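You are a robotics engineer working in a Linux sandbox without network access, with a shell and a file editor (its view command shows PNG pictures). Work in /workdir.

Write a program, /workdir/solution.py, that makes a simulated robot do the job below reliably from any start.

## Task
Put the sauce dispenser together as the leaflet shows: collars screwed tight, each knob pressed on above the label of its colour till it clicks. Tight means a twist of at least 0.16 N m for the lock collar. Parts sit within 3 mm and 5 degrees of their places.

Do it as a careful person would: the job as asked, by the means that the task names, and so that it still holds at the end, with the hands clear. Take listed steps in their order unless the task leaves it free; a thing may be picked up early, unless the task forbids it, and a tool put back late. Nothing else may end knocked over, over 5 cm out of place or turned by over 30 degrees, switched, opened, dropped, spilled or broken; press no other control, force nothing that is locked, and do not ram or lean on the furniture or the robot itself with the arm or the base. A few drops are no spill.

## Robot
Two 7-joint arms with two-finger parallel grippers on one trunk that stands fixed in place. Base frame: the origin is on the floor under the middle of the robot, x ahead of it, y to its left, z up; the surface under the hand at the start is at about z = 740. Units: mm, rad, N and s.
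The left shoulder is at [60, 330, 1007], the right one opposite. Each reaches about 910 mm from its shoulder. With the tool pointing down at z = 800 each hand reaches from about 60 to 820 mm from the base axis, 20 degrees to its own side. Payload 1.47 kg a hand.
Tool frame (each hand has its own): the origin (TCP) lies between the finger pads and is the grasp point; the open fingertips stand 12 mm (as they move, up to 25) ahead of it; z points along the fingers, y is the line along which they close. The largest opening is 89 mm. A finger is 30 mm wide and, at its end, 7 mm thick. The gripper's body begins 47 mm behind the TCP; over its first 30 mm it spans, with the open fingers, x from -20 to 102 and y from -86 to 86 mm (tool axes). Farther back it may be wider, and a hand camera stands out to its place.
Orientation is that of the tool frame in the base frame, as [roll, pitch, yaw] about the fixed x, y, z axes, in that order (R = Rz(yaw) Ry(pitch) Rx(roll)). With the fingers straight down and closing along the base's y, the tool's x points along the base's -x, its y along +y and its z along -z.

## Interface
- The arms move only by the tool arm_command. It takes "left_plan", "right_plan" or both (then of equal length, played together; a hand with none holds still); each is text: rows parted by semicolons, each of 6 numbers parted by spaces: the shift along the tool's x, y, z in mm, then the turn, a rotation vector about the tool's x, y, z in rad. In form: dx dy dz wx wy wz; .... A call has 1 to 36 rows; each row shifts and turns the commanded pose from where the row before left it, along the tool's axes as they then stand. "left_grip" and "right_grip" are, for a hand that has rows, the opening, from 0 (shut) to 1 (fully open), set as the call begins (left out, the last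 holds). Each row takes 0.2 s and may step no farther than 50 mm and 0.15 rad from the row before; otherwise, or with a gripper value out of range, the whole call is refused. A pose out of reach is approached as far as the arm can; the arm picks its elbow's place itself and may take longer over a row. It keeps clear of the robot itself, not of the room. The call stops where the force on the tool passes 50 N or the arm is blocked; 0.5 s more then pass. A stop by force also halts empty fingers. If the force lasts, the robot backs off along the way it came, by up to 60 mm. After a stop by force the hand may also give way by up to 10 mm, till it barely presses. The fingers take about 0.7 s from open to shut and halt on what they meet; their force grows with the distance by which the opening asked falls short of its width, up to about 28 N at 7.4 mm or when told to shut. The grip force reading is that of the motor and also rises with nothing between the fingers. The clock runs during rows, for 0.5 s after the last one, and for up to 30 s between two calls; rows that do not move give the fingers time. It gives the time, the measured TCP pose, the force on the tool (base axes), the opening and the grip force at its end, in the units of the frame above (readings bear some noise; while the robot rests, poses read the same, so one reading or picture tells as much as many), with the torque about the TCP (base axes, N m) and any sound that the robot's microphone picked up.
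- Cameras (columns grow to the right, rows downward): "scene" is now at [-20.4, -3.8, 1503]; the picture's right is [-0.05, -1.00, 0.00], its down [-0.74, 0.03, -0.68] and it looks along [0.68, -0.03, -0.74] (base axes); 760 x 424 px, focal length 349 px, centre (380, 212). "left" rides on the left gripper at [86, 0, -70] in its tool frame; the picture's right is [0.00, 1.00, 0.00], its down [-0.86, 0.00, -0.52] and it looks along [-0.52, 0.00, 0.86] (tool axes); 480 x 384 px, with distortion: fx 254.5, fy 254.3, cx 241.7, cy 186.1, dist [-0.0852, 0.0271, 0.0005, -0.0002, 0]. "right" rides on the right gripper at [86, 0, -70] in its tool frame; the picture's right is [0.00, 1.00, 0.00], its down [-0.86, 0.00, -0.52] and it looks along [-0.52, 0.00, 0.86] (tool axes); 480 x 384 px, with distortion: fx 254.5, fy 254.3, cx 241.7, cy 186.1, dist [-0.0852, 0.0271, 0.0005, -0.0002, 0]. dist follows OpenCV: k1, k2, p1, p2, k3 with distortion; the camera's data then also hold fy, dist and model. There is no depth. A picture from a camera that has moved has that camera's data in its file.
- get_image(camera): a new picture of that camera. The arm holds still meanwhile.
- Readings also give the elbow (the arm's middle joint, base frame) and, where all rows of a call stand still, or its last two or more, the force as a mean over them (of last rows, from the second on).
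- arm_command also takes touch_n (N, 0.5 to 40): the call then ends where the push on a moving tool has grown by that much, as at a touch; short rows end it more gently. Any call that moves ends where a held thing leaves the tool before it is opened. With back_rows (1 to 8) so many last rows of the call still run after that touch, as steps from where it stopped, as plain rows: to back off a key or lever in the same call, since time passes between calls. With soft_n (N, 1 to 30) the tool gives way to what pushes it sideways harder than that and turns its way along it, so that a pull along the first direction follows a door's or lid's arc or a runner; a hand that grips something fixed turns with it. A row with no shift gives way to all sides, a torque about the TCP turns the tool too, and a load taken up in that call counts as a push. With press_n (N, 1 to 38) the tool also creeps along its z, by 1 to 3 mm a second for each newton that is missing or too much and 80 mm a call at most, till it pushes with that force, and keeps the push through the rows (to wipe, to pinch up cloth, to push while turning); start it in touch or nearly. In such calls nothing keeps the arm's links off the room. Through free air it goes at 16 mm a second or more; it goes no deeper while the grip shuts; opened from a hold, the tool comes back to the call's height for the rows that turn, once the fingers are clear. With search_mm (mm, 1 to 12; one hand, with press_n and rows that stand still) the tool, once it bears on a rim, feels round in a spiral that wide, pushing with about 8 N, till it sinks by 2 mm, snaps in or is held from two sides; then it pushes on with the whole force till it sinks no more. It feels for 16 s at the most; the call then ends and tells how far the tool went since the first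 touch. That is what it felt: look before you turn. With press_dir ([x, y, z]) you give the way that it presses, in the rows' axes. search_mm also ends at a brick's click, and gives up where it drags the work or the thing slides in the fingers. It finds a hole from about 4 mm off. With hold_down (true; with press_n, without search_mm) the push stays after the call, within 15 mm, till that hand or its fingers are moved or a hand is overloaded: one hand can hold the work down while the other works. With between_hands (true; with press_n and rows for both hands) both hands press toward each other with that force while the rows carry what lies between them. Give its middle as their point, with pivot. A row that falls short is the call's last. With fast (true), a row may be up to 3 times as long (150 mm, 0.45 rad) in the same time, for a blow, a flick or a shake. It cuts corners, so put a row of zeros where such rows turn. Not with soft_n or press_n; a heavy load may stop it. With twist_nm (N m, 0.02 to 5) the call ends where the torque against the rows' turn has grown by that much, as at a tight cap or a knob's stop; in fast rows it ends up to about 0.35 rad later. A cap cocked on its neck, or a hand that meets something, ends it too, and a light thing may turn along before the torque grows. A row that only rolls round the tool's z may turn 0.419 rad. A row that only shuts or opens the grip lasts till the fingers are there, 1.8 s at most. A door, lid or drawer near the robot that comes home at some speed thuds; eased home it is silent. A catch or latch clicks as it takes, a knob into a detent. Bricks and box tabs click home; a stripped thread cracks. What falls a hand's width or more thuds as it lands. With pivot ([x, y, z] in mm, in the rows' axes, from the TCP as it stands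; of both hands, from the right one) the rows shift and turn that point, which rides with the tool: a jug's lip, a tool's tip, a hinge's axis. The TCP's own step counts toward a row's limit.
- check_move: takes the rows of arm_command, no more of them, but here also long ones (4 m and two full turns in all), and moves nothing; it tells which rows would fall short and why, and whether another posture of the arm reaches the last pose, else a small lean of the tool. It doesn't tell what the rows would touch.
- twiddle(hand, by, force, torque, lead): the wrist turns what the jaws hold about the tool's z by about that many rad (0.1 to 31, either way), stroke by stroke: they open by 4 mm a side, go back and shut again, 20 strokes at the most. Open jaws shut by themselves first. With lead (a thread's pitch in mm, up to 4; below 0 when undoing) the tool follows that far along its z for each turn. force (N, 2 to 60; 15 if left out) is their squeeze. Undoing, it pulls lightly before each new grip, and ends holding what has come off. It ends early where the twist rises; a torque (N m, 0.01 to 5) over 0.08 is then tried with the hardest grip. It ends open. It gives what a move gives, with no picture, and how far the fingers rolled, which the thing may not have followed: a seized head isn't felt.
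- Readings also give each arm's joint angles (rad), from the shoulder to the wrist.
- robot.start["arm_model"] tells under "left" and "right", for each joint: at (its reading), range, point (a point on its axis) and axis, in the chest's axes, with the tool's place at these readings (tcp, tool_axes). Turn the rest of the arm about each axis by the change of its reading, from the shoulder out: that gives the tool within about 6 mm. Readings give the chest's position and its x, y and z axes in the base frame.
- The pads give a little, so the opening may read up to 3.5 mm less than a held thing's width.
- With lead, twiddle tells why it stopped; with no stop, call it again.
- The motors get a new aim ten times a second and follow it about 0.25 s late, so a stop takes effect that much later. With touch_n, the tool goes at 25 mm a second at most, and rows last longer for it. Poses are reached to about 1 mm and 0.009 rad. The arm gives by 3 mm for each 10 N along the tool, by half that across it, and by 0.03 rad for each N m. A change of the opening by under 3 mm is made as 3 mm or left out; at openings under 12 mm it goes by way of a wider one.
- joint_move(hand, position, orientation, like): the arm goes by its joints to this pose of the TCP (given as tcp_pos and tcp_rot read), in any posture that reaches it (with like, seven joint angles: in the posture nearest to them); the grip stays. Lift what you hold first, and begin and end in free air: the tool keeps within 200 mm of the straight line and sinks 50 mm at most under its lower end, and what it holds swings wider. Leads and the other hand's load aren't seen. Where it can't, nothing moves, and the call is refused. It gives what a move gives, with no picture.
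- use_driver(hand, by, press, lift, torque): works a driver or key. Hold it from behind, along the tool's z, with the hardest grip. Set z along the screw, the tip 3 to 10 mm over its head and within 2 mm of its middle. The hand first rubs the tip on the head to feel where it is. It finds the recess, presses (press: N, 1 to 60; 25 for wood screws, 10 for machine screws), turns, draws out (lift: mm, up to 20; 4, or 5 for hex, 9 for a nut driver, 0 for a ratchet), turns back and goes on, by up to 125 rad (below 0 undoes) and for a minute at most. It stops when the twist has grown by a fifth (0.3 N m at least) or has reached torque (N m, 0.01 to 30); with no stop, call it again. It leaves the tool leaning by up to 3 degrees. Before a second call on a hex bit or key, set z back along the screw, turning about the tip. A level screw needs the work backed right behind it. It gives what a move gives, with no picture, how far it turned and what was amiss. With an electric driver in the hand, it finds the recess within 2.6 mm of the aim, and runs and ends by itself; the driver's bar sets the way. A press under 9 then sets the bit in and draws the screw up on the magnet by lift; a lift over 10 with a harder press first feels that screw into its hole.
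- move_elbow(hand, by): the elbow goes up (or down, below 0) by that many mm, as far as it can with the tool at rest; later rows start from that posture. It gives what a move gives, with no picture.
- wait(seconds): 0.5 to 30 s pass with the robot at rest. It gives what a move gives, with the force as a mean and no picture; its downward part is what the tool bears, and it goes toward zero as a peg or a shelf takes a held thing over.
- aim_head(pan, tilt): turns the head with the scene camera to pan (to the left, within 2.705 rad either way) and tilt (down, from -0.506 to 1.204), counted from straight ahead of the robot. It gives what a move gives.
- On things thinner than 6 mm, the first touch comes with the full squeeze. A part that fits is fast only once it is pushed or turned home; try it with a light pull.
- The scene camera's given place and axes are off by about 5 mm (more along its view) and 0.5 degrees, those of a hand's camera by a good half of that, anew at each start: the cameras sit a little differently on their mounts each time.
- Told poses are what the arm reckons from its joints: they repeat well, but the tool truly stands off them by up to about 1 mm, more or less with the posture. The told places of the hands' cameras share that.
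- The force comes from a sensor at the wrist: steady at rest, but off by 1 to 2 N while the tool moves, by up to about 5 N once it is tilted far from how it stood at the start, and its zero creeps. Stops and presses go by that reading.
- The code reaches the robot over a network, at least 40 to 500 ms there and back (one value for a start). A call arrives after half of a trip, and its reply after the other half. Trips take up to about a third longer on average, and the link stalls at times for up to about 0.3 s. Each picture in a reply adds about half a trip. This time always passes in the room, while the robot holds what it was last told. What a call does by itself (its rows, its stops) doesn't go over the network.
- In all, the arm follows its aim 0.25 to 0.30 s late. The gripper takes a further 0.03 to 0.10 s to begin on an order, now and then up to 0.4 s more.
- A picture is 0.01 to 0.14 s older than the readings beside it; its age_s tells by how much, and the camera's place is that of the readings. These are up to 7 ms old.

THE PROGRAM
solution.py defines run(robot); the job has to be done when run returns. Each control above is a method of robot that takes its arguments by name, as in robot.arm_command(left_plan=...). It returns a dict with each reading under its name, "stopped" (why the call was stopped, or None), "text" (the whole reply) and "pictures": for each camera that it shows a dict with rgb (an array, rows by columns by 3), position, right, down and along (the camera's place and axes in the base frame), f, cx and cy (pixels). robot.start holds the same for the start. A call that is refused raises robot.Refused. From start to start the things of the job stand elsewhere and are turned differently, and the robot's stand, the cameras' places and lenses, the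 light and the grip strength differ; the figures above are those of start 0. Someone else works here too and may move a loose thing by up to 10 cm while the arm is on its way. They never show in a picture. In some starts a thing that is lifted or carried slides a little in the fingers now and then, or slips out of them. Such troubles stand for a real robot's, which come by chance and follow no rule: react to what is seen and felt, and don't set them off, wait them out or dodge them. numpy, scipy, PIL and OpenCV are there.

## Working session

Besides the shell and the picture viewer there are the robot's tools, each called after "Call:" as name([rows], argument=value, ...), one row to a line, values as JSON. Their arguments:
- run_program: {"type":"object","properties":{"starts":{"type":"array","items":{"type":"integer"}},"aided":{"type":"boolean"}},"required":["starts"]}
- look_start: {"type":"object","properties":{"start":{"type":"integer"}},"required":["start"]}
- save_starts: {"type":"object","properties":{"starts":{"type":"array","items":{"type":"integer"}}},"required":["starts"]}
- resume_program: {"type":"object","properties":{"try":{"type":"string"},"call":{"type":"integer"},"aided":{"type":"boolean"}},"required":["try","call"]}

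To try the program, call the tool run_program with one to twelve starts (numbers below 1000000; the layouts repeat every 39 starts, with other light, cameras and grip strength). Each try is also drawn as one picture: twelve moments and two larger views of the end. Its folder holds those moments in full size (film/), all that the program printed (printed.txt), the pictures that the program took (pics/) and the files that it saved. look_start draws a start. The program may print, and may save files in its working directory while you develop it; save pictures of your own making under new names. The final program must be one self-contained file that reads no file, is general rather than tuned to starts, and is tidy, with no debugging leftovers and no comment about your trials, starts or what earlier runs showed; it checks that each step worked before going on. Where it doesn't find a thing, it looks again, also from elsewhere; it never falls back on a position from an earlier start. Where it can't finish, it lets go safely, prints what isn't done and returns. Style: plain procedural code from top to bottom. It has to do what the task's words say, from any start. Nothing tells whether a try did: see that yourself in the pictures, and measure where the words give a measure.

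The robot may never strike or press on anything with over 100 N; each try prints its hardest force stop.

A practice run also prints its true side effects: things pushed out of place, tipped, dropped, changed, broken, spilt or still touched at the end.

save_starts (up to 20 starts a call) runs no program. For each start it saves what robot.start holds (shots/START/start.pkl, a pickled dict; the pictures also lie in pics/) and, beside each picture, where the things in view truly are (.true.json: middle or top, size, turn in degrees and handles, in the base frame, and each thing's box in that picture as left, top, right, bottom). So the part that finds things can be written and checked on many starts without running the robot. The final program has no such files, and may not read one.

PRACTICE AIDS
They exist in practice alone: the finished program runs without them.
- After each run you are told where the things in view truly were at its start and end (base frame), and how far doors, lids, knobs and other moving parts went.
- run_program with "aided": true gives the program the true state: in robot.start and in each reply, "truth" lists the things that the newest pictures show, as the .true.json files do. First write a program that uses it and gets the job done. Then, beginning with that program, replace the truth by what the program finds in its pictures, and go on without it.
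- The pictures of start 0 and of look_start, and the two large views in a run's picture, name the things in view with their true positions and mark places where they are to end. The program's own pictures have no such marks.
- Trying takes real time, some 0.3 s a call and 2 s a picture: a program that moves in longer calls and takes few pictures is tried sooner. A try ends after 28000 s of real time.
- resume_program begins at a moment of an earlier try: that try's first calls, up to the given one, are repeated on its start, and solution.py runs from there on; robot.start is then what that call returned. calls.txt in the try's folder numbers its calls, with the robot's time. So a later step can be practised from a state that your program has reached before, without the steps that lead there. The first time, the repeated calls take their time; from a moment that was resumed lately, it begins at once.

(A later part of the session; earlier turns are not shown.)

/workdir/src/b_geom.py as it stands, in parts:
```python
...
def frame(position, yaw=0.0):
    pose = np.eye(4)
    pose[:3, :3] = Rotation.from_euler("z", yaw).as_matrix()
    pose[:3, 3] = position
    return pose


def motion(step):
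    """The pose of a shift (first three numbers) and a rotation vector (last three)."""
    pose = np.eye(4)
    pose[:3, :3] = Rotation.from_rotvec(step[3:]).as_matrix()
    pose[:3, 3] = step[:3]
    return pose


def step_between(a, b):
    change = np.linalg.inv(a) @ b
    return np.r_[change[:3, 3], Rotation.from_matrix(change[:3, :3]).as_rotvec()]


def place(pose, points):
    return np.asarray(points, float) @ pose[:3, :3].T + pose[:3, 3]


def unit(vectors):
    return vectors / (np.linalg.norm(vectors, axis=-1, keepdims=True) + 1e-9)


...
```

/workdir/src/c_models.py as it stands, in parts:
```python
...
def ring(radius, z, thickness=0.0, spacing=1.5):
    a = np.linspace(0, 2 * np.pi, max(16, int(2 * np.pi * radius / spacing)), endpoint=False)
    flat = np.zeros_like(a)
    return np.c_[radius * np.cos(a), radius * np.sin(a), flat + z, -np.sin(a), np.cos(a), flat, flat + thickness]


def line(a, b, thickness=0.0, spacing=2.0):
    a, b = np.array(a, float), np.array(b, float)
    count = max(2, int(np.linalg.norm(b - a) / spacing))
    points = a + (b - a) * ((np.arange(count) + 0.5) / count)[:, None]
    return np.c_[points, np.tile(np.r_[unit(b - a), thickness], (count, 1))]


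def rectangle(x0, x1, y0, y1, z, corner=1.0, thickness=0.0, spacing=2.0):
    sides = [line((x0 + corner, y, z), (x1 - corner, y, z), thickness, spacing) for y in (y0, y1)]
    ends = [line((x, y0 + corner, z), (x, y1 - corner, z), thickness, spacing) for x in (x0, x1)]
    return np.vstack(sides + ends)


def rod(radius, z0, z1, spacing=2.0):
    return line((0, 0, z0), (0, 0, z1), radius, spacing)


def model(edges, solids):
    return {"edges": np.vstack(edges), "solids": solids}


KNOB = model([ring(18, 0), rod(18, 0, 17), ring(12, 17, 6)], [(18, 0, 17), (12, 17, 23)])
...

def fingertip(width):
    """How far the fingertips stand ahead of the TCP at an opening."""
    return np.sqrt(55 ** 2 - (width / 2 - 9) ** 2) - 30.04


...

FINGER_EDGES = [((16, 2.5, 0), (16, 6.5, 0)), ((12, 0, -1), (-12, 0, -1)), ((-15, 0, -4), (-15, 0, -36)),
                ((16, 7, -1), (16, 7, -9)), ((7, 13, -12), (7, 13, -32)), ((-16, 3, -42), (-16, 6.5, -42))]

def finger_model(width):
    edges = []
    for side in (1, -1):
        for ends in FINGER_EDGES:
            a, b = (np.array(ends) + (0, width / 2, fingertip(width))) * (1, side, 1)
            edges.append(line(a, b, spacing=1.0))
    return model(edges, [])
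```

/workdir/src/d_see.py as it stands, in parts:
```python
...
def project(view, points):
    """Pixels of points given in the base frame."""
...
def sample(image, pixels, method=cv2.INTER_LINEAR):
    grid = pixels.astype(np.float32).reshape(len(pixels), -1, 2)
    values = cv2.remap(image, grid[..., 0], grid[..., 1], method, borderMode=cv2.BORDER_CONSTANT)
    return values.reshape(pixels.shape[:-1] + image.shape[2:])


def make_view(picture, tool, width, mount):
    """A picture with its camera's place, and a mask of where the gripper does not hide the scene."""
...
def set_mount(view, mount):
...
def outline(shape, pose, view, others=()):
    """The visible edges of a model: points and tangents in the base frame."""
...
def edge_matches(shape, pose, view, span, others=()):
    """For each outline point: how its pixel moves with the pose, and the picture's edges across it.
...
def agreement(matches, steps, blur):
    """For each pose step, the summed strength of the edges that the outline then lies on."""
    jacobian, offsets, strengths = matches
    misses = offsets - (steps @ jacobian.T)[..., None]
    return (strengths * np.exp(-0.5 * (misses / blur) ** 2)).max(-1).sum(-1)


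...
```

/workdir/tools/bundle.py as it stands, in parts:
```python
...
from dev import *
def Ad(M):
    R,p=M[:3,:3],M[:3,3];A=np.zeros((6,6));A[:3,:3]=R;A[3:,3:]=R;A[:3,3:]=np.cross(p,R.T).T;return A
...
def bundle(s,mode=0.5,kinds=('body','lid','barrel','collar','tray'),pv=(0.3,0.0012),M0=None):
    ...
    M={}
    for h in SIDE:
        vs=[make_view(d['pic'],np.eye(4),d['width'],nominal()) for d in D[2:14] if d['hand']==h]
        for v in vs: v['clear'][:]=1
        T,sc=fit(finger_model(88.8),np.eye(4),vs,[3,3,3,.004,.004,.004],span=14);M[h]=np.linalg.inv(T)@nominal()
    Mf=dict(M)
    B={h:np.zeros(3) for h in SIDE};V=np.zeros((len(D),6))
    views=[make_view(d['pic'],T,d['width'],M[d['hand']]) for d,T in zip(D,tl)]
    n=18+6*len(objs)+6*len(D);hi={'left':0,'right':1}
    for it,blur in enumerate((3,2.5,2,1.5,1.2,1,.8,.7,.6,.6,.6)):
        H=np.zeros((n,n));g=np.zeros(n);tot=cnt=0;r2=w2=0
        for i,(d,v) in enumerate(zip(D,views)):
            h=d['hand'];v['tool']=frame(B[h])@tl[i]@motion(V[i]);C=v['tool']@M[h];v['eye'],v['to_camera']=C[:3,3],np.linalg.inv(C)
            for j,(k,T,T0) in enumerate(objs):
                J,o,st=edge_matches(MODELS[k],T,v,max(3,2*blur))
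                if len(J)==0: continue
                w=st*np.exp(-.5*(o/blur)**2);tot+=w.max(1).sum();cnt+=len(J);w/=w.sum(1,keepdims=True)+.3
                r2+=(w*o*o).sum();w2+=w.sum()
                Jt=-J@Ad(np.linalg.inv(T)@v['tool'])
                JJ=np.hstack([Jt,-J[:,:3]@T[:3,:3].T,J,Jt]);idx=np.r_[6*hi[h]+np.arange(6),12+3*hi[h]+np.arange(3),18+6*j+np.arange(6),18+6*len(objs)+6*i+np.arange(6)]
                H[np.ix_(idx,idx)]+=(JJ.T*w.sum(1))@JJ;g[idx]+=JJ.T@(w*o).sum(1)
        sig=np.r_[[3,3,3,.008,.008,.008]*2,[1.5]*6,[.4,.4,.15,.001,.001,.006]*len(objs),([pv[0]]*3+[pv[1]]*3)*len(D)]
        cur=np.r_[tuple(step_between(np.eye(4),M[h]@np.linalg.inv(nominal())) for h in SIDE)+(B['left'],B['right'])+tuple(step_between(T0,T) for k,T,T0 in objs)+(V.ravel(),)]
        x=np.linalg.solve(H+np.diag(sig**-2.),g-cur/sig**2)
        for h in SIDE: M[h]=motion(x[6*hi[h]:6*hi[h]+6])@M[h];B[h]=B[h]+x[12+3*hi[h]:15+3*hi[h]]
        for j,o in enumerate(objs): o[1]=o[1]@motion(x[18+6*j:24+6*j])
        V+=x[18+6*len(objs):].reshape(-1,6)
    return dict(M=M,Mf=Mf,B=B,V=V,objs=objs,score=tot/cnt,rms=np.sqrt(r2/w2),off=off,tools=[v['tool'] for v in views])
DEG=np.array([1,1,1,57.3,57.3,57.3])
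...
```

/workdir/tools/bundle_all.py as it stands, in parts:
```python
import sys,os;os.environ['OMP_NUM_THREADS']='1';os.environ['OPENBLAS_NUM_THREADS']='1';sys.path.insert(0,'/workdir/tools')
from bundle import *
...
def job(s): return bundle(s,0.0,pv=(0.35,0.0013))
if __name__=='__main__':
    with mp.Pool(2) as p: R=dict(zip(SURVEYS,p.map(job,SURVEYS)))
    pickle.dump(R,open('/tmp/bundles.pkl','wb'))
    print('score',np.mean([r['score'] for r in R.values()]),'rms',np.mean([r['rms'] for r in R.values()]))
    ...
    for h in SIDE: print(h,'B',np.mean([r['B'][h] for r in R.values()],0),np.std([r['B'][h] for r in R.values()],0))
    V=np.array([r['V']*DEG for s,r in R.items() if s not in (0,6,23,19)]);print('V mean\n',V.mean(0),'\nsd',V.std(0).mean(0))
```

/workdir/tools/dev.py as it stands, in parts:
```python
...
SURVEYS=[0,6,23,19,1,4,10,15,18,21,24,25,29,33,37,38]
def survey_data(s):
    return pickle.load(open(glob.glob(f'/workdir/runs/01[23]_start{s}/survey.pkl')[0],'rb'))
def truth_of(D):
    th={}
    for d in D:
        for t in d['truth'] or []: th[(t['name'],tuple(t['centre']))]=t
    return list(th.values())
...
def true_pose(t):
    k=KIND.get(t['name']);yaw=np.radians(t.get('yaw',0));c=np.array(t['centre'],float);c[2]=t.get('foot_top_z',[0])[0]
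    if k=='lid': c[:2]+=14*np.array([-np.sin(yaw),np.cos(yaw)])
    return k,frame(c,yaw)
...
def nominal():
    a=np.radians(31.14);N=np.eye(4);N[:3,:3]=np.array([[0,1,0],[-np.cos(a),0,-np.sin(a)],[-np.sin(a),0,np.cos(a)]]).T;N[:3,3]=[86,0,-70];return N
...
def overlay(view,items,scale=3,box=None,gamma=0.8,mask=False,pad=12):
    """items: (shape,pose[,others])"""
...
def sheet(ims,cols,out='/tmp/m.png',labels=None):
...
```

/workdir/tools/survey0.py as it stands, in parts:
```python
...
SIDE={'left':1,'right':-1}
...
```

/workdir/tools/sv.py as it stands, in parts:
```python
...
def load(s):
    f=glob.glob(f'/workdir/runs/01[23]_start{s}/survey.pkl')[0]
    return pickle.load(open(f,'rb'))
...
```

View /tmp/m.png

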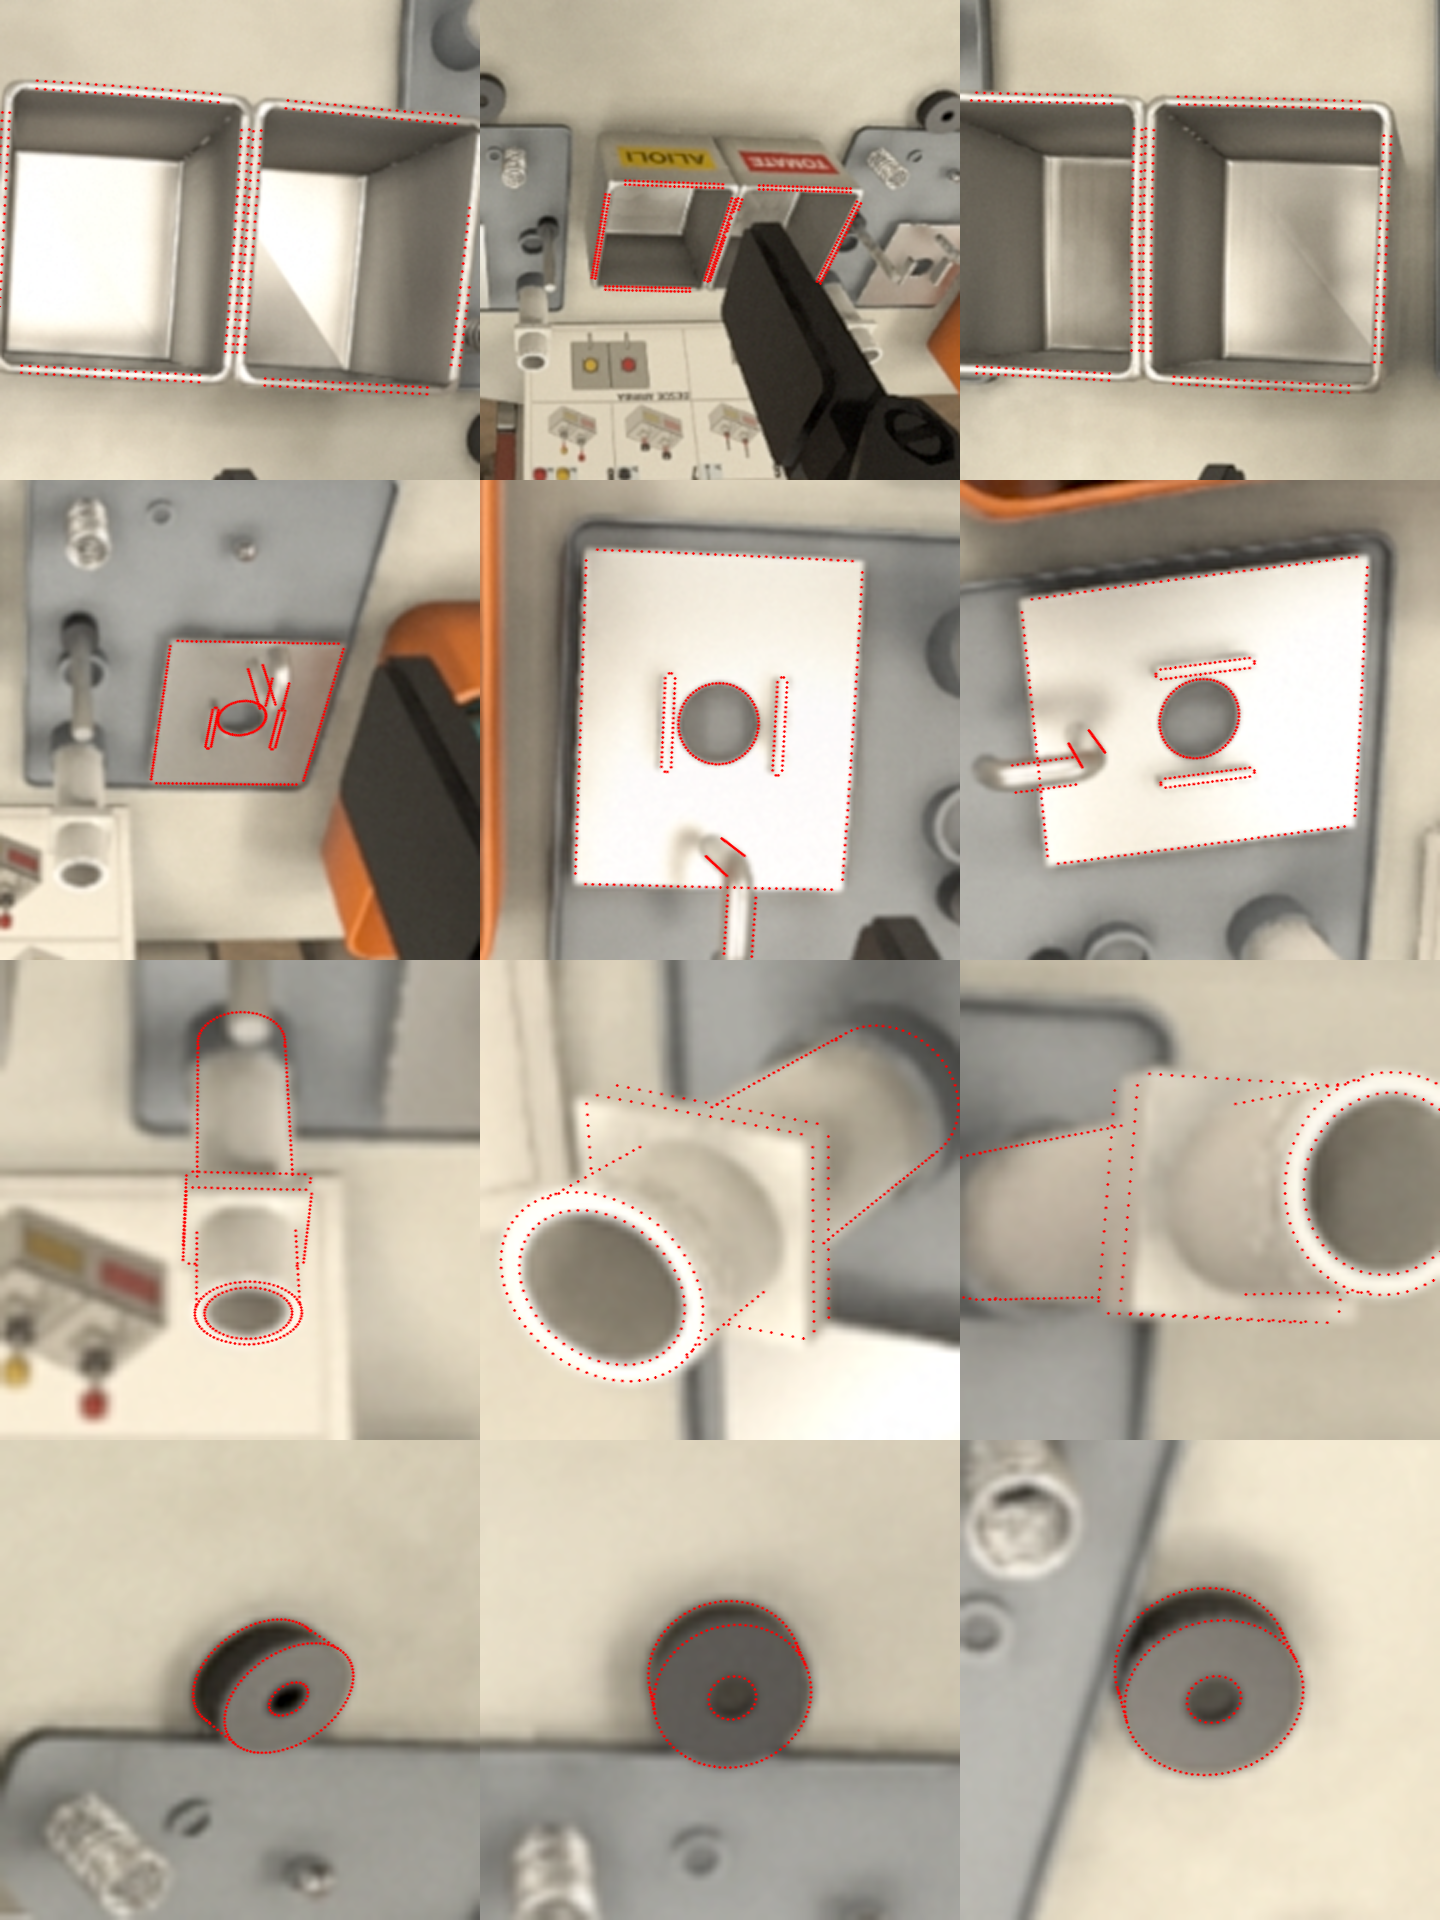

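```bash
cd /workdir && cat > tools/dims.py <<'E'
import sys,os;os.environ['OMP_NUM_THREADS']='1';os.environ['OPENBLAS_NUM_THREADS']='1';sys.path.insert(0,'/workdir/tools')
from dev import *
R=pickle.load(open('/tmp/bundles.pkl','rb'))
data={}
for s in SURVEYS[4:]:
    r=R[s];D=survey_data(s)
    vs=[make_view(d['pic'],T,d['width'],r['M'][d['hand']]) for d,T in zip(D,r['tools'])][2:]
    for v in vs: del v['rgb']
    objs=[(k,T) for k,T,T0 in r['objs']]
    for t in truth_of(D):
        k,T=true_pose(t)
        if k in ('plunger','red','yellow','ball','spring'):
            T,sc=fit(MODELS[k],T,vs,[.5,.5,0,0,0,0],span=3);objs.append(('knob' if k in('red','yellow') else k,T))
    for k,T in objs:
        for v in vs:
            u=project(v,T[:3,3])
            if -40<u[0]<520 and -40<u[1]<420 and np.hypot(*(T[:2,3]-v['eye'][:2]))<260: data.setdefault(k,[]).append((T,v))
def score(k,edges):
    sh=model([edges],MODELS['red' if k=='knob' else k]['solids'] if k not in FREE else []);a=b=0
    for T,v in data[k][::1+len(data[k])//70]:
        m=edge_matches(sh,T,v,2);b+=len(m[0])
        if len(m[0]): a+=agreement(m,np.zeros(6),.5)
    return a/max(b,1)
FREE=('knob','ball','spring','body')
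from scipy.optimize import minimize
def opt(k,name,f,x0):
    x0=np.array(x0,float)
    r=minimize(lambda x:-score(k,f(*x)),x0,method='Nelder-Mead',options=dict(initial_simplex=np.vstack([x0,x0-.7*np.eye(len(x0))]),xatol=.05,fatol=.001,maxfev=45))
    print(k,name,x0,'->',r.x,'%.2f -> %.2f'%(score(k,f(*x0)),-r.fun),flush=True)
if sys.argv[1]=='a':
  opt('body','long y,z,t',lambda y,z,t:np.vstack([line((a,b*y,z),(a+92,b*y,z),t,4) for a in(-107,15) for b in(1,-1)]),[68,86.5,1.75])
  opt('body','end x,z,t',lambda y,z,t:np.vstack([line((b*y,-56,z),(b*y,56,z),t,4) for b in(1,-1)]),[119,86.5,1.75])
  opt('body','mid x,z,t',lambda y,z,t:np.vstack([line((b*y,-56,z),(b*y,56,z),t,4) for b in(1,-1)]),[3,86.5,1.75])
  opt('tray','x,y,z',lambda x,y,z:rectangle(-x,x,-y,y,z,14,0,8),[110,140,9])
  opt('tray','rod x,y,z,t',lambda x,y,z,t:rectangle(-x,x,-y,y,z,14,t,8),[108,138,8,2])
  opt('lid','plate x,y,z',lambda x,y,z:rectangle(-x,x,-y,y,z,3,0,4),[58,70,9])
  opt('lid','hole r,z',lambda r,z:ring(r,z),[17,9])
  opt('lid','rails x0,x1,z',lambda a,b,z:np.vstack([line((s*x,-18,z),(s*x,18,z)) for s in(1,-1) for x in(a,b)]),[21,25,19])
  opt('lid','riser y,t',lambda y,t:line((0,-y,12),(0,-y,48),t),[52,5])
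  opt('lid','spout z,t',lambda z,t:line((0,-62,z),(0,-84,z),t),[59,5])
  opt('collar','top r,z',lambda r,z:ring(r,z),[21.5,17])
  opt('collar','foot r,z',lambda r,z:ring(r,z),[21.5,0])
  opt('collar','hole r,z',lambda r,z:ring(r,z),[6.5,17])
else:
  opt('barrel','top r,z',lambda r,z:ring(r,z),[16.5,110])
  opt('barrel','bore r,z',lambda r,z:ring(r,z),[13.5,110])
  opt('barrel','upper r',lambda r:rod(r,80,108),[16])
  opt('barrel','lower r',lambda r:rod(r,30,70),[16])
  opt('barrel','flange x,z',lambda r,z:rectangle(-r,r,-r,r,z),[20,78])
  opt('barrel','flange low x,z',lambda r,z:rectangle(-r,r,-r,r,z),[20,73])
  opt('plunger','stem r',lambda r:rod(r,30,92),[6])
  opt('plunger','top r,z',lambda r,z:ring(r,z),[6,95])
  opt('plunger','piston r,z',lambda r,z:ring(r,z),[12.5,12])
  opt('knob','fillet r,z,t',lambda r,z,t:ring(r,z,t),[12,17,6])
  opt('ball','r,z',lambda r,z:ring(0,z,r),[8,8])
  opt('spring','r,z,t',lambda r,z,t:ring(r,z,t),[11,39,1])
  opt('spring','side',lambda r:rod(r,2,38),[12])
E
(python3 tools/dims.py a > /tmp/a.txt & python3 tools/dims.py b > /tmp/b.txt; wait); cat /tmp/a.txt /tmp/b.txt
```

```text
body long y,z,t [68.   86.5   1.75] -> [67.66 86.12  1.52] 0.64 -> 0.72
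body end x,z,t [119.    86.5    1.75] -> [118.39  86.72   1.83] 0.47 -> 0.62
body mid x,z,t [ 3.   86.5   1.75] -> [ 3.12 86.1   1.38] 0.65 -> 0.83
tray x,y,z [110. 140.   9.] -> [109.43 139.39   8.48] 0.45 -> 0.57
tray rod x,y,z,t [108. 138.   8.   2.] -> [107.23 137.43   8.07   2.02] 0.45 -> 0.54
lid plate x,y,z [58. 70.  9.] -> [58.3  70.17  9.17] 0.76 -> 0.81
lid hole r,z [17.  9.] -> [17.03  8.79] 0.85 -> 0.86
lid rails x0,x1,z [21. 25. 19.] -> [21.62 25.48 20.28] 0.38 -> 0.51
lid riser y,t [52.  5.] -> [52.31  5.6 ] 0.36 -> 0.46
lid spout z,t [59.  5.] -> [58.29  3.43] 0.26 -> 0.60
collar top r,z [21.5 17. ] -> [22.07 16.79] 0.54 -> 0.70
collar foot r,z [21.5  0. ] -> [22.34  1.78] 0.67 -> 0.75
collar hole r,z [ 6.5 17. ] -> [ 6.55 17.41] 0.80 -> 0.82
barrel top r,z [ 16.5 110. ] -> [ 16.69 109.67] 0.65 -> 0.70
barrel bore r,z [ 13.5 110. ] -> [ 13.18 109.67] 0.69 -> 0.89
barrel upper r [16.] -> [16.44] 0.37 -> 0.44
barrel lower r [16.] -> [16.74] 0.34 -> 0.59
barrel flange x,z [20. 78.] -> [20.04 74.5 ] 0.29 -> 0.48
barrel flange low x,z [20. 73.] -> [20.04 74.37] 0.38 -> 0.48
plunger stem r [6.] -> [5.91] 0.54 -> 0.54
plunger top r,z [ 6. 95.] -> [ 4.85 95.12] 0.20 -> 0.61
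plunger piston r,z [12.5 12. ] -> [13.49 12.  ] 0.29 -> 0.45
knob fillet r,z,t [12. 17.  6.] -> [12.27 16.88  4.89] 0.24 -> 0.36
ball r,z [8. 8.] -> [7.64 7.86] 0.31 -> 0.33
spring r,z,t [11. 39.  1.] -> [10.83 38.08  1.16] 0.57 -> 0.63
spring side [12.] -> [11.91] 0.37 -> 0.37
```

```bash
cd /workdir && python3 - <<'E'
import re
p='src/c_models.py';s=open(p).read()
a=s.index('KNOB = ');b=s.index('def fingertip')
s=s[:a]+'''KNOB = model([ring(17.8, 0), rod(17.8, 0, 17), ring(12.5, 17, 5.3)], [(17.8, 0, 17), (12.5, 17, 22.3)])
MODELS = {
    "body": model([rectangle(3.1, 118.4, -67.7, 67.7, 86.2, 12, 1.5, 4),
                   rectangle(-118.4, -3.1, -67.7, 67.7, 86.2, 12, 1.5, 4)], [(-120, 120, -70, 70, 0, 84)]),
    "tray": model([rectangle(-109.4, 109.4, -139.4, 139.4, 8.5, 14, 0, 5)], []),
    "lid": model([rectangle(-58.2, 58.2, -70.1, 70.1, 9, 3, 0, 3), ring(17, 9),
                  rectangle(21.5, 25.5, -20, 20, 20), rectangle(-25.5, -21.5, -20, 20, 20),
                  line((0, -52, 12), (0, -52, 48), 5.5)],
                 [(-58, 58, -70, 70, 0, 9), (21.5, 25.5, -20, 20, 9, 20), (-25.5, -21.5, -20, 20, 9, 20)]),
    "barrel": model([ring(16.6, 110), ring(13.2, 110), rod(16.4, 80, 108), rod(16.4, 2, 70), ring(16.4, 0),
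                     rectangle(-20, 20, -20, 20, 77), rectangle(-20, 20, -20, 20, 73)],
                    [(16.2, 0, 110), (-20, 20, -20, 20, 73, 77)]),
    "ball": model([ring(0, 8, 7.8)], []),
    "spring": model([ring(10.9, 38.5, 1.1), ring(10.9, 1.5, 1.1), rod(12, 2, 38)], [(10, 0, 38)]),
    "plunger": model([ring(12.5, 0), ring(12.5, 12), rod(12.5, 0, 12), rod(5.9, 13, 93), ring(5, 95)],
                     [(12.5, 0, 12), (5.9, 12, 94)]),
    "collar": model([ring(22, 0.5), ring(22, 17), rod(22, 0, 17), ring(6.5, 17)], [(22, 0.5, 17)]),
    "red": KNOB,
    "yellow": KNOB,
}


'''+s[b:]
open(p,'w').write(s)
E
python3 tools/bundle_all.py | head -5
cat > tools/fingers.py <<'E'
import sys,os;sys.path.insert(0,'/workdir/tools')
from dev import *
R=pickle.load(open('/tmp/bundles.pkl','rb'))
V=[]
for s in SURVEYS:
    D=survey_data(s)
    for h in SIDE:
        ds=[d for d in D[2:] if d['hand']==h and d['width']>80];p=dict(ds[0]['pic']);p['rgb']=np.sort(np.array([d['pic']['rgb'] for d in ds]),0)[-2]
        for pic,w in [(p,ds[0]['width'])]+[(d['pic'],d['width']) for d in D if d['hand']==h and d['width']<80]:
            v=make_view(pic,np.eye(4),w,R[s]['M'][h]);v['clear'][:]=1;v['key']=(s,h);V.append(v)
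if __name__=='__main__':
  print(len(V))
  E=[((14,2.5,0),(14,6.5,0)),((11,0,-1),(-11,0,-1)),((-14,0,-4),(-14,0,-34)),((14,7,-1),(14,7,-9)),((7,13,-12),(7,13,-30)),((-14,3,-39),(-14,6,-39)),((7,10.5,-10),(7,12.5,-10))]
  for e in E:
    ax=[i for i in range(3) if e[0][i]==e[1][i]];g=np.arange(-4,4.01,.1);G=np.zeros((len(g)**2,6));G[:,ax]=np.stack(np.meshgrid(g,g),-1).reshape(-1,2)
    tot={}
    for v in V:
        for side in (1,-1):
            a,b=(np.array(e)+(0,v['width']/2,fingertip(v['width'])))*(1,side,1)
            J,o,st=edge_matches(model([line(a,b,spacing=3)],[]),np.eye(4),v,16)
            if len(J): tot.setdefault(round(v['width']/22),[]).append(agreement((J,o,st**8),G*[1,side,1,0,0,0],.8)/len(J))
    S=sum(np.mean(t,0) for t in tot.values())/len(tot)-.002*(G**2).sum(1);i=S.argmax()
    print(e,'->',np.array(e[0])+G[i,:3],{k:round(np.mean(t,0)[i],2) for k,t in tot.items()},{k:round(np.mean(t,0).max(),2) for k,t in tot.items()})
E
python3 tools/fingers.py
```

```text
score 0.6522330100378199 rms 0.4259604413861088
mount mean [ 1.04  0.31 -2.1  -0.02 -0.1  -0.08] sd [2.67 1.66 2.59 0.17 0.19 0.2 ]
finger-vs-bundle mean [ 1.21  0.28 -1.56  0.02 -0.51 -0.02] sd [0.97 0.33 0.69 0.08 0.19 0.11]
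left B [-0.14  1.55 -0.37] [0.43 0.43 0.57]
right B [-0.23 -1.04 -0.26] [0.38 0.48 0.69]
64
((14, 2.5, 0), (14, 6.5, 0)) -> [14.3  2.5 -0.6] {4: np.float64(0.45), 2: np.float64(0.64), 1: np.float64(0.58)} {4: np.float64(0.51), 2: np.float64(0.68), 1: np.float64(0.59)}
((11, 0, -1), (-11, 0, -1)) -> [11.   0.2 -2.2] {4: np.float64(0.55), 2: np.float64(0.6), 1: np.float64(0.59)} {4: np.float64(0.55), 2: np.float64(0.63), 1: np.float64(0.6)}
((-14, 0, -4), (-14, 0, -34)) -> [-14.2   0.2  -4. ] {4: np.float64(0.55), 2: np.float64(0.62), 1: np.float64(0.56)} {4: np.float64(0.55), 2: np.float64(0.64), 1: np.float64(0.57)}
((14, 7, -1), (14, 7, -9)) -> [16.1  7.1 -1. ] {4: np.float64(0.41), 2: np.float64(0.6), 1: np.float64(0.51)} {4: np.float64(0.41), 2: np.float64(0.61), 1: np.float64(0.53)}
((7, 13, -12), (7, 13, -30)) -> [  8.1  14.1 -12. ] {4: np.float64(0.45), 2: np.float64(0.56), 1: np.float64(0.51)} {4: np.float64(0.45), 2: np.float64(0.57), 1: np.float64(0.52)}
((-14, 3, -39), (-14, 6, -39)) -> [-15.2   3.  -41. ] {4: np.float64(0.39), 2: np.float64(0.07), 1: np.float64(0.0)} {4: np.float64(0.39), 2: np.float64(0.07), 1: np.float64(0.0)}
((7, 10.5, -10), (7, 12.5, -10)) -> [  6.3  10.5 -10.2] {4: np.float64(0.0), 2: np.float64(0.33), 1: np.float64(0.62)} {4: np.float64(0.01), 2: np.float64(0.35), 1: np.float64(0.62)}
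```

```bash
cd /workdir && python3 - <<'E'
p='src/c_models.py';s=open(p).read()
a=s.index('FINGER_EDGES = ');b=s.index('def finger_model')
s=s[:a]+'''FINGER_EDGES = [((14.3, 2.5, -0.6), (14.3, 6.0, -0.6)), ((11, 0.2, -2.2), (-11, 0.2, -2.2)),
                ((-14.2, 0.2, -5), (-14.2, 0.2, -34)), ((16.1, 7.1, -3), (16.1, 7.1, -9)),
                ((8.1, 14.1, -14), (8.1, 14.1, -29)), ((-15.2, 3.5, -41), (-15.2, 6, -41))]


'''+s[b:]
open(p,'w').write(s)
p='tools/bundle.py';s=open(p).read()
s=s.replace("n=18+6*len(objs)+6*len(D);","F={h:np.zeros(1) for h in SIDE};n=20+6*len(objs)+6*len(D);")
s=s.replace("h=d['hand'];v['tool']","h=d['hand'];v['f']=254.5*(1+F[h][0]);v['fy']=254.3*(1+F[h][0]);v['tool']")
s=s.replace("JJ=np.hstack([Jt,-J[:,:3]@T[:3,:3].T,J,Jt]);","P,Tn=outline(MODELS[k],T,v);px=project(v,P);nn=unit(project(v,P+.05*Tn)-px)[:,::-1]*(1,-1);Jf=((px-(v['cx'],v['cy']))*nn).sum(1)[:,None]\n                JJ=np.hstack([Jt,-J[:,:3]@T[:3,:3].T,J,Jt,Jf]);")
s=s.replace("18+6*len(objs)+6*i+np.arange(6)]","18+6*len(objs)+6*i+np.arange(6),n-2+hi[h]]")
s=s.replace("*len(D)]\n","*len(D),[FS,FS]]\n").replace("+(V.ravel(),)]","+(V.ravel(),F['left'],F['right'])]")
s=s.replace("V+=x[18+6*len(objs):].reshape(-1,6)","V+=x[18+6*len(objs):-2].reshape(-1,6);F['left']+=x[-2];F['right']+=x[-1]")
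s=s.replace("return dict(M=M,","return dict(F=F,M=M,").replace("def Ad(M)","import os;FS=float(os.environ.get('FS',1e-6))\ndef Ad(M)")
open(p,'w').write(s)
p='tools/bundle_all.py';s=open(p).read()
s=s.replace("    V=np.array(","    F=np.array([r['F'][h] for r in R.values() for h in SIDE]);print('F %',100*F.mean(),100*F.std())\n    if 0: V=np.array(")
open(p,'w').write(s)
E
FS=0.01 python3 tools/bundle_all.py; python3 tools/bundle_all.py
```

```text
score 0.6506879502599114 rms 0.4255650451553312
mount mean [ 1.17  0.28 -2.25 -0.02 -0.1  -0.08] sd [2.77 1.72 2.87 0.16 0.2  0.2 ]
finger-vs-bundle mean [ 0.17  0.25 -0.15  0.   -0.1  -0.03] sd [1.05 0.41 1.27 0.07 0.13 0.1 ]
left B [-0.1   1.46 -0.39] [0.46 0.45 0.55]
right B [-0.32 -1.   -0.18] [0.38 0.48 0.65]
F % 0.06425552555887798 0.3650830980051487
score 0.6500010017796672 rms 0.4266101201835977
mount mean [ 1.05  0.32 -2.1  -0.01 -0.1  -0.08] sd [2.64 1.71 2.61 0.17 0.19 0.2 ]
finger-vs-bundle mean [ 0.06  0.29  0.    0.01 -0.09 -0.02] sd [0.72 0.4  0.8  0.07 0.12 0.1 ]
left B [-0.15  1.52 -0.37] [0.44 0.47 0.56]
right B [-0.27 -1.01 -0.17] [0.37 0.51 0.63]
F % 3.634024149541452e-08 1.37046030395009e-07
```

```bash
cd /workdir && cat > /tmp/f.py <<'E'
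import sys;sys.path.insert(0,'/workdir/tools')
from fingers import *
DEG=np.array([1,1,1,57.3,57.3,57.3])
by={}
for v in V: by.setdefault(v['key'],[]).append(v)
def back(M1,M2,P):
    # where M2 puts (at the same z) a point that M1 sees
    c=place(np.linalg.inv(M1),P);d=M2[:3,:3]@c;return (M2[:3,3]+d*(P[2]-M2[2,3])/d[2]-P)[:2]
E=[];X=[]
for (s,h),vs in by.items():
    Mb=R[s]['M'][h];Ms=[]
    for v in vs:
        set_mount(v,nominal());v['clear'][:]=1
        T,sc=fit(finger_model(v['width']),np.eye(4),[v],[3,3,3,.004,.004,.004],span=16);Ms.append(np.linalg.inv(T)@nominal())
    E.append([step_between(np.eye(4),Mb@np.linalg.inv(M))*DEG for M in Ms])
    X.append([np.r_[tuple(back(A,B,np.array(P,float)) for P in ([0,0,20],[0,0,110],[-50,0,300]))] for A,B in ((Mb,Ms[0]),(Mb,Ms[1]),(Ms[0],Ms[1]))])
E=np.array(E);X=np.array(X)
print(np.median(E,0),E.std(0));print('open-part',(E[:,0]-E[:,1]).std(0))
print(np.median(X,0));print(X.std(0));print(1.48*np.median(abs(X-np.median(X,0)),0))
print(X[:,2].T)
E
python3 /tmp/f.py
```

```text
[[ 0.18  0.21 -0.18 -0.01 -0.11 -0.05]
 [-0.16  0.2   0.21  0.03 -0.11 -0.03]] [[0.37 0.28 0.56 0.09 0.17 0.12]
 [0.45 0.27 0.71 0.1  0.19 0.13]]
open-part [0.3  0.03 0.42 0.06 0.02 0.05]
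[[-0.09 -0.2   0.02 -0.23  0.41 -0.37]
 [-0.14 -0.19  0.21 -0.17  0.71 -0.08]
 [-0.02  0.01  0.18  0.04  0.3   0.15]]
[[0.47 0.26 0.36 0.26 0.85 0.48]
 [0.48 0.26 0.35 0.3  0.92 0.54]
 [0.14 0.03 0.12 0.09 0.17 0.24]]
[[0.48 0.32 0.38 0.27 1.11 0.44]
 [0.48 0.28 0.35 0.3  1.15 0.54]
 [0.15 0.03 0.15 0.07 0.15 0.18]]
[[ 0.01 -0.17  0.15  0.17  0.11 -0.29 -0.   -0.09 -0.07 -0.06  0.03 -0.14  0.16 -0.09  0.05  0.01  0.07 -0.3  -0.08  0.14 -0.28 -0.22 -0.17 -0.25  0.09  0.03 -0.02
  -0.1  -0.02  0.17 -0.17  0.06]
 [ 0.02 -0.02 -0.01 -0.02  0.01 -0.03  0.02  0.04  0.    0.06 -0.   -0.01  0.02 -0.01 -0.   -0.03  0.01  0.03  0.03  0.01  0.04 -0.05  0.04 -0.01  0.03  0.05  0.04
  -0.01  0.02 -0.06  0.    0.03]
 [ 0.07  0.1   0.07  0.33 -0.02  0.15  0.08  0.31  0.26  0.35  0.3   0.38 -0.    0.19  0.06  0.26  0.18  0.17  0.3   0.11  0.12  0.19  0.17  0.31  0.09  0.29  0.19
   0.33  0.01  0.2  -0.07  0.11]
 [ 0.09 -0.04 -0.09  0.23 -0.07  0.12  0.15 -0.01  0.06  0.04  0.04  0.02  0.04  0.02  0.01  0.07  0.08  0.12  0.02  0.11  0.01 -0.06  0.1   0.02  0.09  0.26 -0.04
  -0.04  0.04  0.14  0.03  0.28]
 [ 0.11  0.29 -0.03  0.3  -0.1   0.27  0.05  0.36  0.4   0.36  0.34  0.54  0.    0.38  0.13  0.3   0.08  0.36  0.4   0.18  0.32  0.46  0.33  0.43  0.2   0.4   0.22
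   0.43 -0.05  0.21 -0.1   0.23]
 [ 0.25 -0.1  -0.2   0.72 -0.15  0.32  0.41 -0.1   0.25 -0.02  0.16  0.11  0.11  0.06  0.09  0.25  0.24  0.28  0.04  0.26  0.01 -0.07  0.25  0.15  0.23  0.64 -0.16
  -0.08  0.15  0.51  0.13  0.77]]
```

```bash
cd /workdir && cat > src/e_find.py <<'E'


# ---------------------------------------------------------------- finding things

CELL = 2.0


def calibrate(pictures, width):
    """The camera's true place on the gripper, from where the fingers show in its pictures."""
    nominal = motion([86, 0, -70, 0, -0.5435, 0]) @ frame((0, 0, 0), np.pi / 2)
    views = [make_view(picture, np.eye(4), width, nominal) for picture in pictures]
    for view in views:
        view["clear"][:] = 1
    pose, quality = fit(finger_model(width), np.eye(4), views, [3, 3, 3, 0.004, 0.004, 0.004], span=18)
    return np.linalg.inv(pose) @ nominal, quality


def level_map(views, z, area):
    """The views laid on one level: mean edge direction (as a doubled angle), mean colour and coverage."""
    x, y = np.meshgrid(np.arange(area[0], area[1], CELL), np.arange(area[2], area[3], CELL), indexing="ij")
    points = np.stack([x, y, np.full_like(x, z)], -1)
    edges, colour, cover = np.zeros(x.shape, complex), np.zeros(x.shape + (3,)), np.zeros(x.shape)
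    for view in views:
        pixels = project(view, points)
        flat = sample(view["smooth"], pixels)
        steepness = unit(view["eye"] - points)[..., 2]
        weight = cv2.erode(sample(view["clear"], pixels, cv2.INTER_NEAREST), None) * steepness ** 4
        slope = cv2.Sobel(flat, -1, 0, 1, scale=0.125) + 1j * cv2.Sobel(flat, -1, 1, 0, scale=0.125)
        doubled = (slope ** 2).sum(-1)
        edges += weight * doubled / (np.abs(doubled) + 8.0 ** 2)
        colour += weight[..., None] * flat
        cover += weight
    return {"edges": edges / (cover + 0.2), "colour": colour / (cover[..., None] + 1e-6), "cover": cover,
            "points": points}


def template(shape, pose, z):
    """The model's edges near one level as seen from above, as a filter for a level map."""
    edges = shape["edges"]
    points, tangents = place(pose, edges[:, :3]), edges[:, 3:6] @ pose[:3, :3].T
    keep = (np.abs(points[:, 2] - z) < 6.5) & (np.abs(tangents[:, 2]) < 0.5)
    normal = 1j * (tangents[keep, 0] + 1j * tangents[keep, 1])
    spots = points[keep, 0] + 1j * points[keep, 1]
    spots = np.r_[spots + normal * edges[keep, 6], spots - normal * edges[keep, 6]] / CELL
    size = int(np.abs(spots).max()) + 2
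    kernel = np.zeros((2 * size + 1, 2 * size + 1), complex)
    cells = np.round(spots.real).astype(int) + size, np.round(spots.imag).astype(int) + size
    np.add.at(kernel, cells, np.tile(normal ** 2, 2) / len(spots))
    return kernel


def peaks(shape, level, poses, count):
    """The places on a level where the model, in one of some poses at the origin, matches best."""
    z = level["points"][0, 0, 2]
    real, imag = (cv2.GaussianBlur(part.astype(np.float32), (0, 0), 0.6)
                  for part in (level["edges"].real, level["edges"].imag))
    responses = []
    for pose in poses:
        kernel = template(shape, pose, z)
        responses.append(cv2.filter2D(real, -1, kernel.real, borderType=cv2.BORDER_CONSTANT)
                         + cv2.filter2D(imag, -1, kernel.imag, borderType=cv2.BORDER_CONSTANT))
    best, which = np.max(responses, 0), np.argmax(responses, 0)
    cells = np.argwhere(best == cv2.dilate(best, np.ones((9, 9), np.uint8)))
    cells = cells[np.argsort(-best[tuple(cells.T)])[:count]]
    return [(frame(level["points"][i, j] * (1, 1, 0)) @ poses[which[i, j]], best[i, j]) for i, j in cells]


def best_views(views, point, count=4):
    """The few views of one hand that see a point best."""
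    merit = []
    for view in views:
        pixels = project(view, point + np.array([[0, 0, 0], [12, 0, 0], [-12, 0, 0], [0, 12, 0], [0, -12, 0]]))
        merit.append(sample(view["clear"], pixels, cv2.INTER_NEAREST).mean() / np.sum((view["eye"] - point) ** 2))
    hand = max(SIDE, key=lambda h: sum(m for m, view in zip(merit, views) if view["hand"] == h))
    return [views[i] for i in np.argsort(merit)[::-1] if views[i]["hand"] == hand and merit[i] > 0][:count]
E
cat > tools/det.py <<'E'
import sys,os;os.environ['OMP_NUM_THREADS']='1';os.environ['OPENBLAS_NUM_THREADS']='1';sys.path.insert(0,'/workdir/tools')
from dev import *
import time
cv2.setNumThreads(1)
def views_of(s):
    D=survey_data(s);M={h:calibrate([d['pic'] for d in D[2:14] if d['hand']==h],88.8)[0] for h in SIDE}
    vs=[]
    for d in D[2:14]:
        v=make_view(d['pic'],d['tool'],d['width'],M[d['hand']]);v['hand']=d['hand'];vs.append(v)
    return vs,[x for x in map(true_pose,truth_of(D)) if x[0]]
AREA=(340,900,-580,600)
LEVEL={'body':828,'tray':749,'lid':753,'barrel':853,'ball':750,'spring':781,'plunger':753,'collar':759,'red':759}
def job(s):
    vs,tr=views_of(s);out=[]
    for k,z in LEVEL.items():
        t=time.time();L=level_map(vs,z,AREA)
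        yaws={'body':np.arange(0,np.pi,.035),'lid':np.arange(0,np.pi,.05),'tray':np.arange(0,np.pi,.03)}.get(k,[0])
        foot={'body':740,'tray':740,'lid':744}.get(k,742)
        for rank,(T,resp) in enumerate(peaks(MODELS[k],L,[frame((0,0,foot),y) for y in yaws],3 if len(yaws)>1 else 25)):
            d=min([(np.hypot(*(T-U)[:2,3]),kk) for kk,U in tr if kk==k or (k=='red' and kk=='yellow')])
            out.append((s,k,rank,resp,d[0],T))
    return out
if __name__=='__main__':
    print(nominal()[:3]-(motion([86, 0, -70, 0, -0.5435, 0]) @ frame((0, 0, 0), np.pi / 2))[:3])
    import multiprocessing as mp
    with mp.Pool(2) as p: O=sum(p.map(job,SURVEYS),[])
    pickle.dump(O,open('/tmp/cands.pkl','wb'))
    for k in LEVEL:
        tp=[o for o in O if o[1]==k and o[4]<7];fp=[o for o in O if o[1]==k and o[4]>=7]
        print(k,'found',len(tp),'ranks',sorted(o[2] for o in tp)[-8:],'resp true min/med',np.min([o[3] for o in tp]).round(2),np.median([o[3] for o in tp]).round(2),'false max',np.max([o[3] for o in fp]).round(2),'err',np.max([o[4] for o in tp]).round(1))
E
time python3 tools/det.py
```

```text
[[-0. -0.  0.  0.]
 [ 0. -0.  0.  0.]
 [-0.  0.  0.  0.]]
body found 16 ranks [0, 0, 0, 0, 0, 0, 0, 0] resp true min/med 0.65 0.7 false max 0.5 err 2.2
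tray found 32 ranks [1, 1, 1, 1, 1, 1, 1, 1] resp true min/med 0.6 0.7 false max 0.51 err 6.7
lid found 32 ranks [1, 1, 1, 1, 1, 1, 1, 1] resp true min/med 0.68 0.78 false max 0.39 err 2.5
barrel found 32 ranks [1, 1, 1, 1, 1, 1, 1, 1] resp true min/med 0.56 0.7 false max 0.48 err 2.8
ball found 29 ranks [11, 14, 15, 16, 16, 17, 19, 21] resp true min/med 0.27 0.34 false max 0.62 err 5.1
spring found 32 ranks [1, 1, 1, 1, 2, 2, 2, 4] resp true min/med 0.3 0.51 false max 0.44 err 4.2
plunger found 31 ranks [8, 8, 9, 9, 9, 11, 11, 17] resp true min/med 0.28 0.44 false max 0.65 err 3.0
collar found 32 ranks [1, 1, 1, 1, 1, 1, 1, 2] resp true min/med 0.49 0.67 false max 0.57 err 2.8
red found 32 ranks [3, 3, 3, 3, 4, 5, 5, 5] resp true min/med 0.37 0.47 false max 0.55 err 6.0
real	0m49.947s
user	1m34.046s
sys	0m3.869s
```

```bash
cd /workdir && cat > /tmp/f.py <<'E'
import sys;sys.path.insert(0,'/workdir/tools')
from det import *
O=pickle.load(open('/tmp/cands.pkl','rb'))
ims=[];lab=[]
E0={'edges':np.array([[0,0,8,1,0,0,0.]]),'solids':[]}
for s in SURVEYS[:14]:
    vs,tr=views_of(s)
    for k,T in tr:
        if k=='ball':
            for v in best_views(vs,T[:3,3],2): ims.append(overlay(v,[(E0,T)],3,40,1));lab.append(s)
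    for o in [o for o in O if o[0]==s and o[1]=='ball' and o[4]>7][:6]:
        v=best_views(vs,o[5][:3,3],1)[0];ims.append(overlay(v,[(E0,o[5])],3,40,1));lab.append('F%.2f'%o[3])
sheet(ims,10,labels=lab)
E
python3 /tmp/f.py
```

```text
(no output)
```

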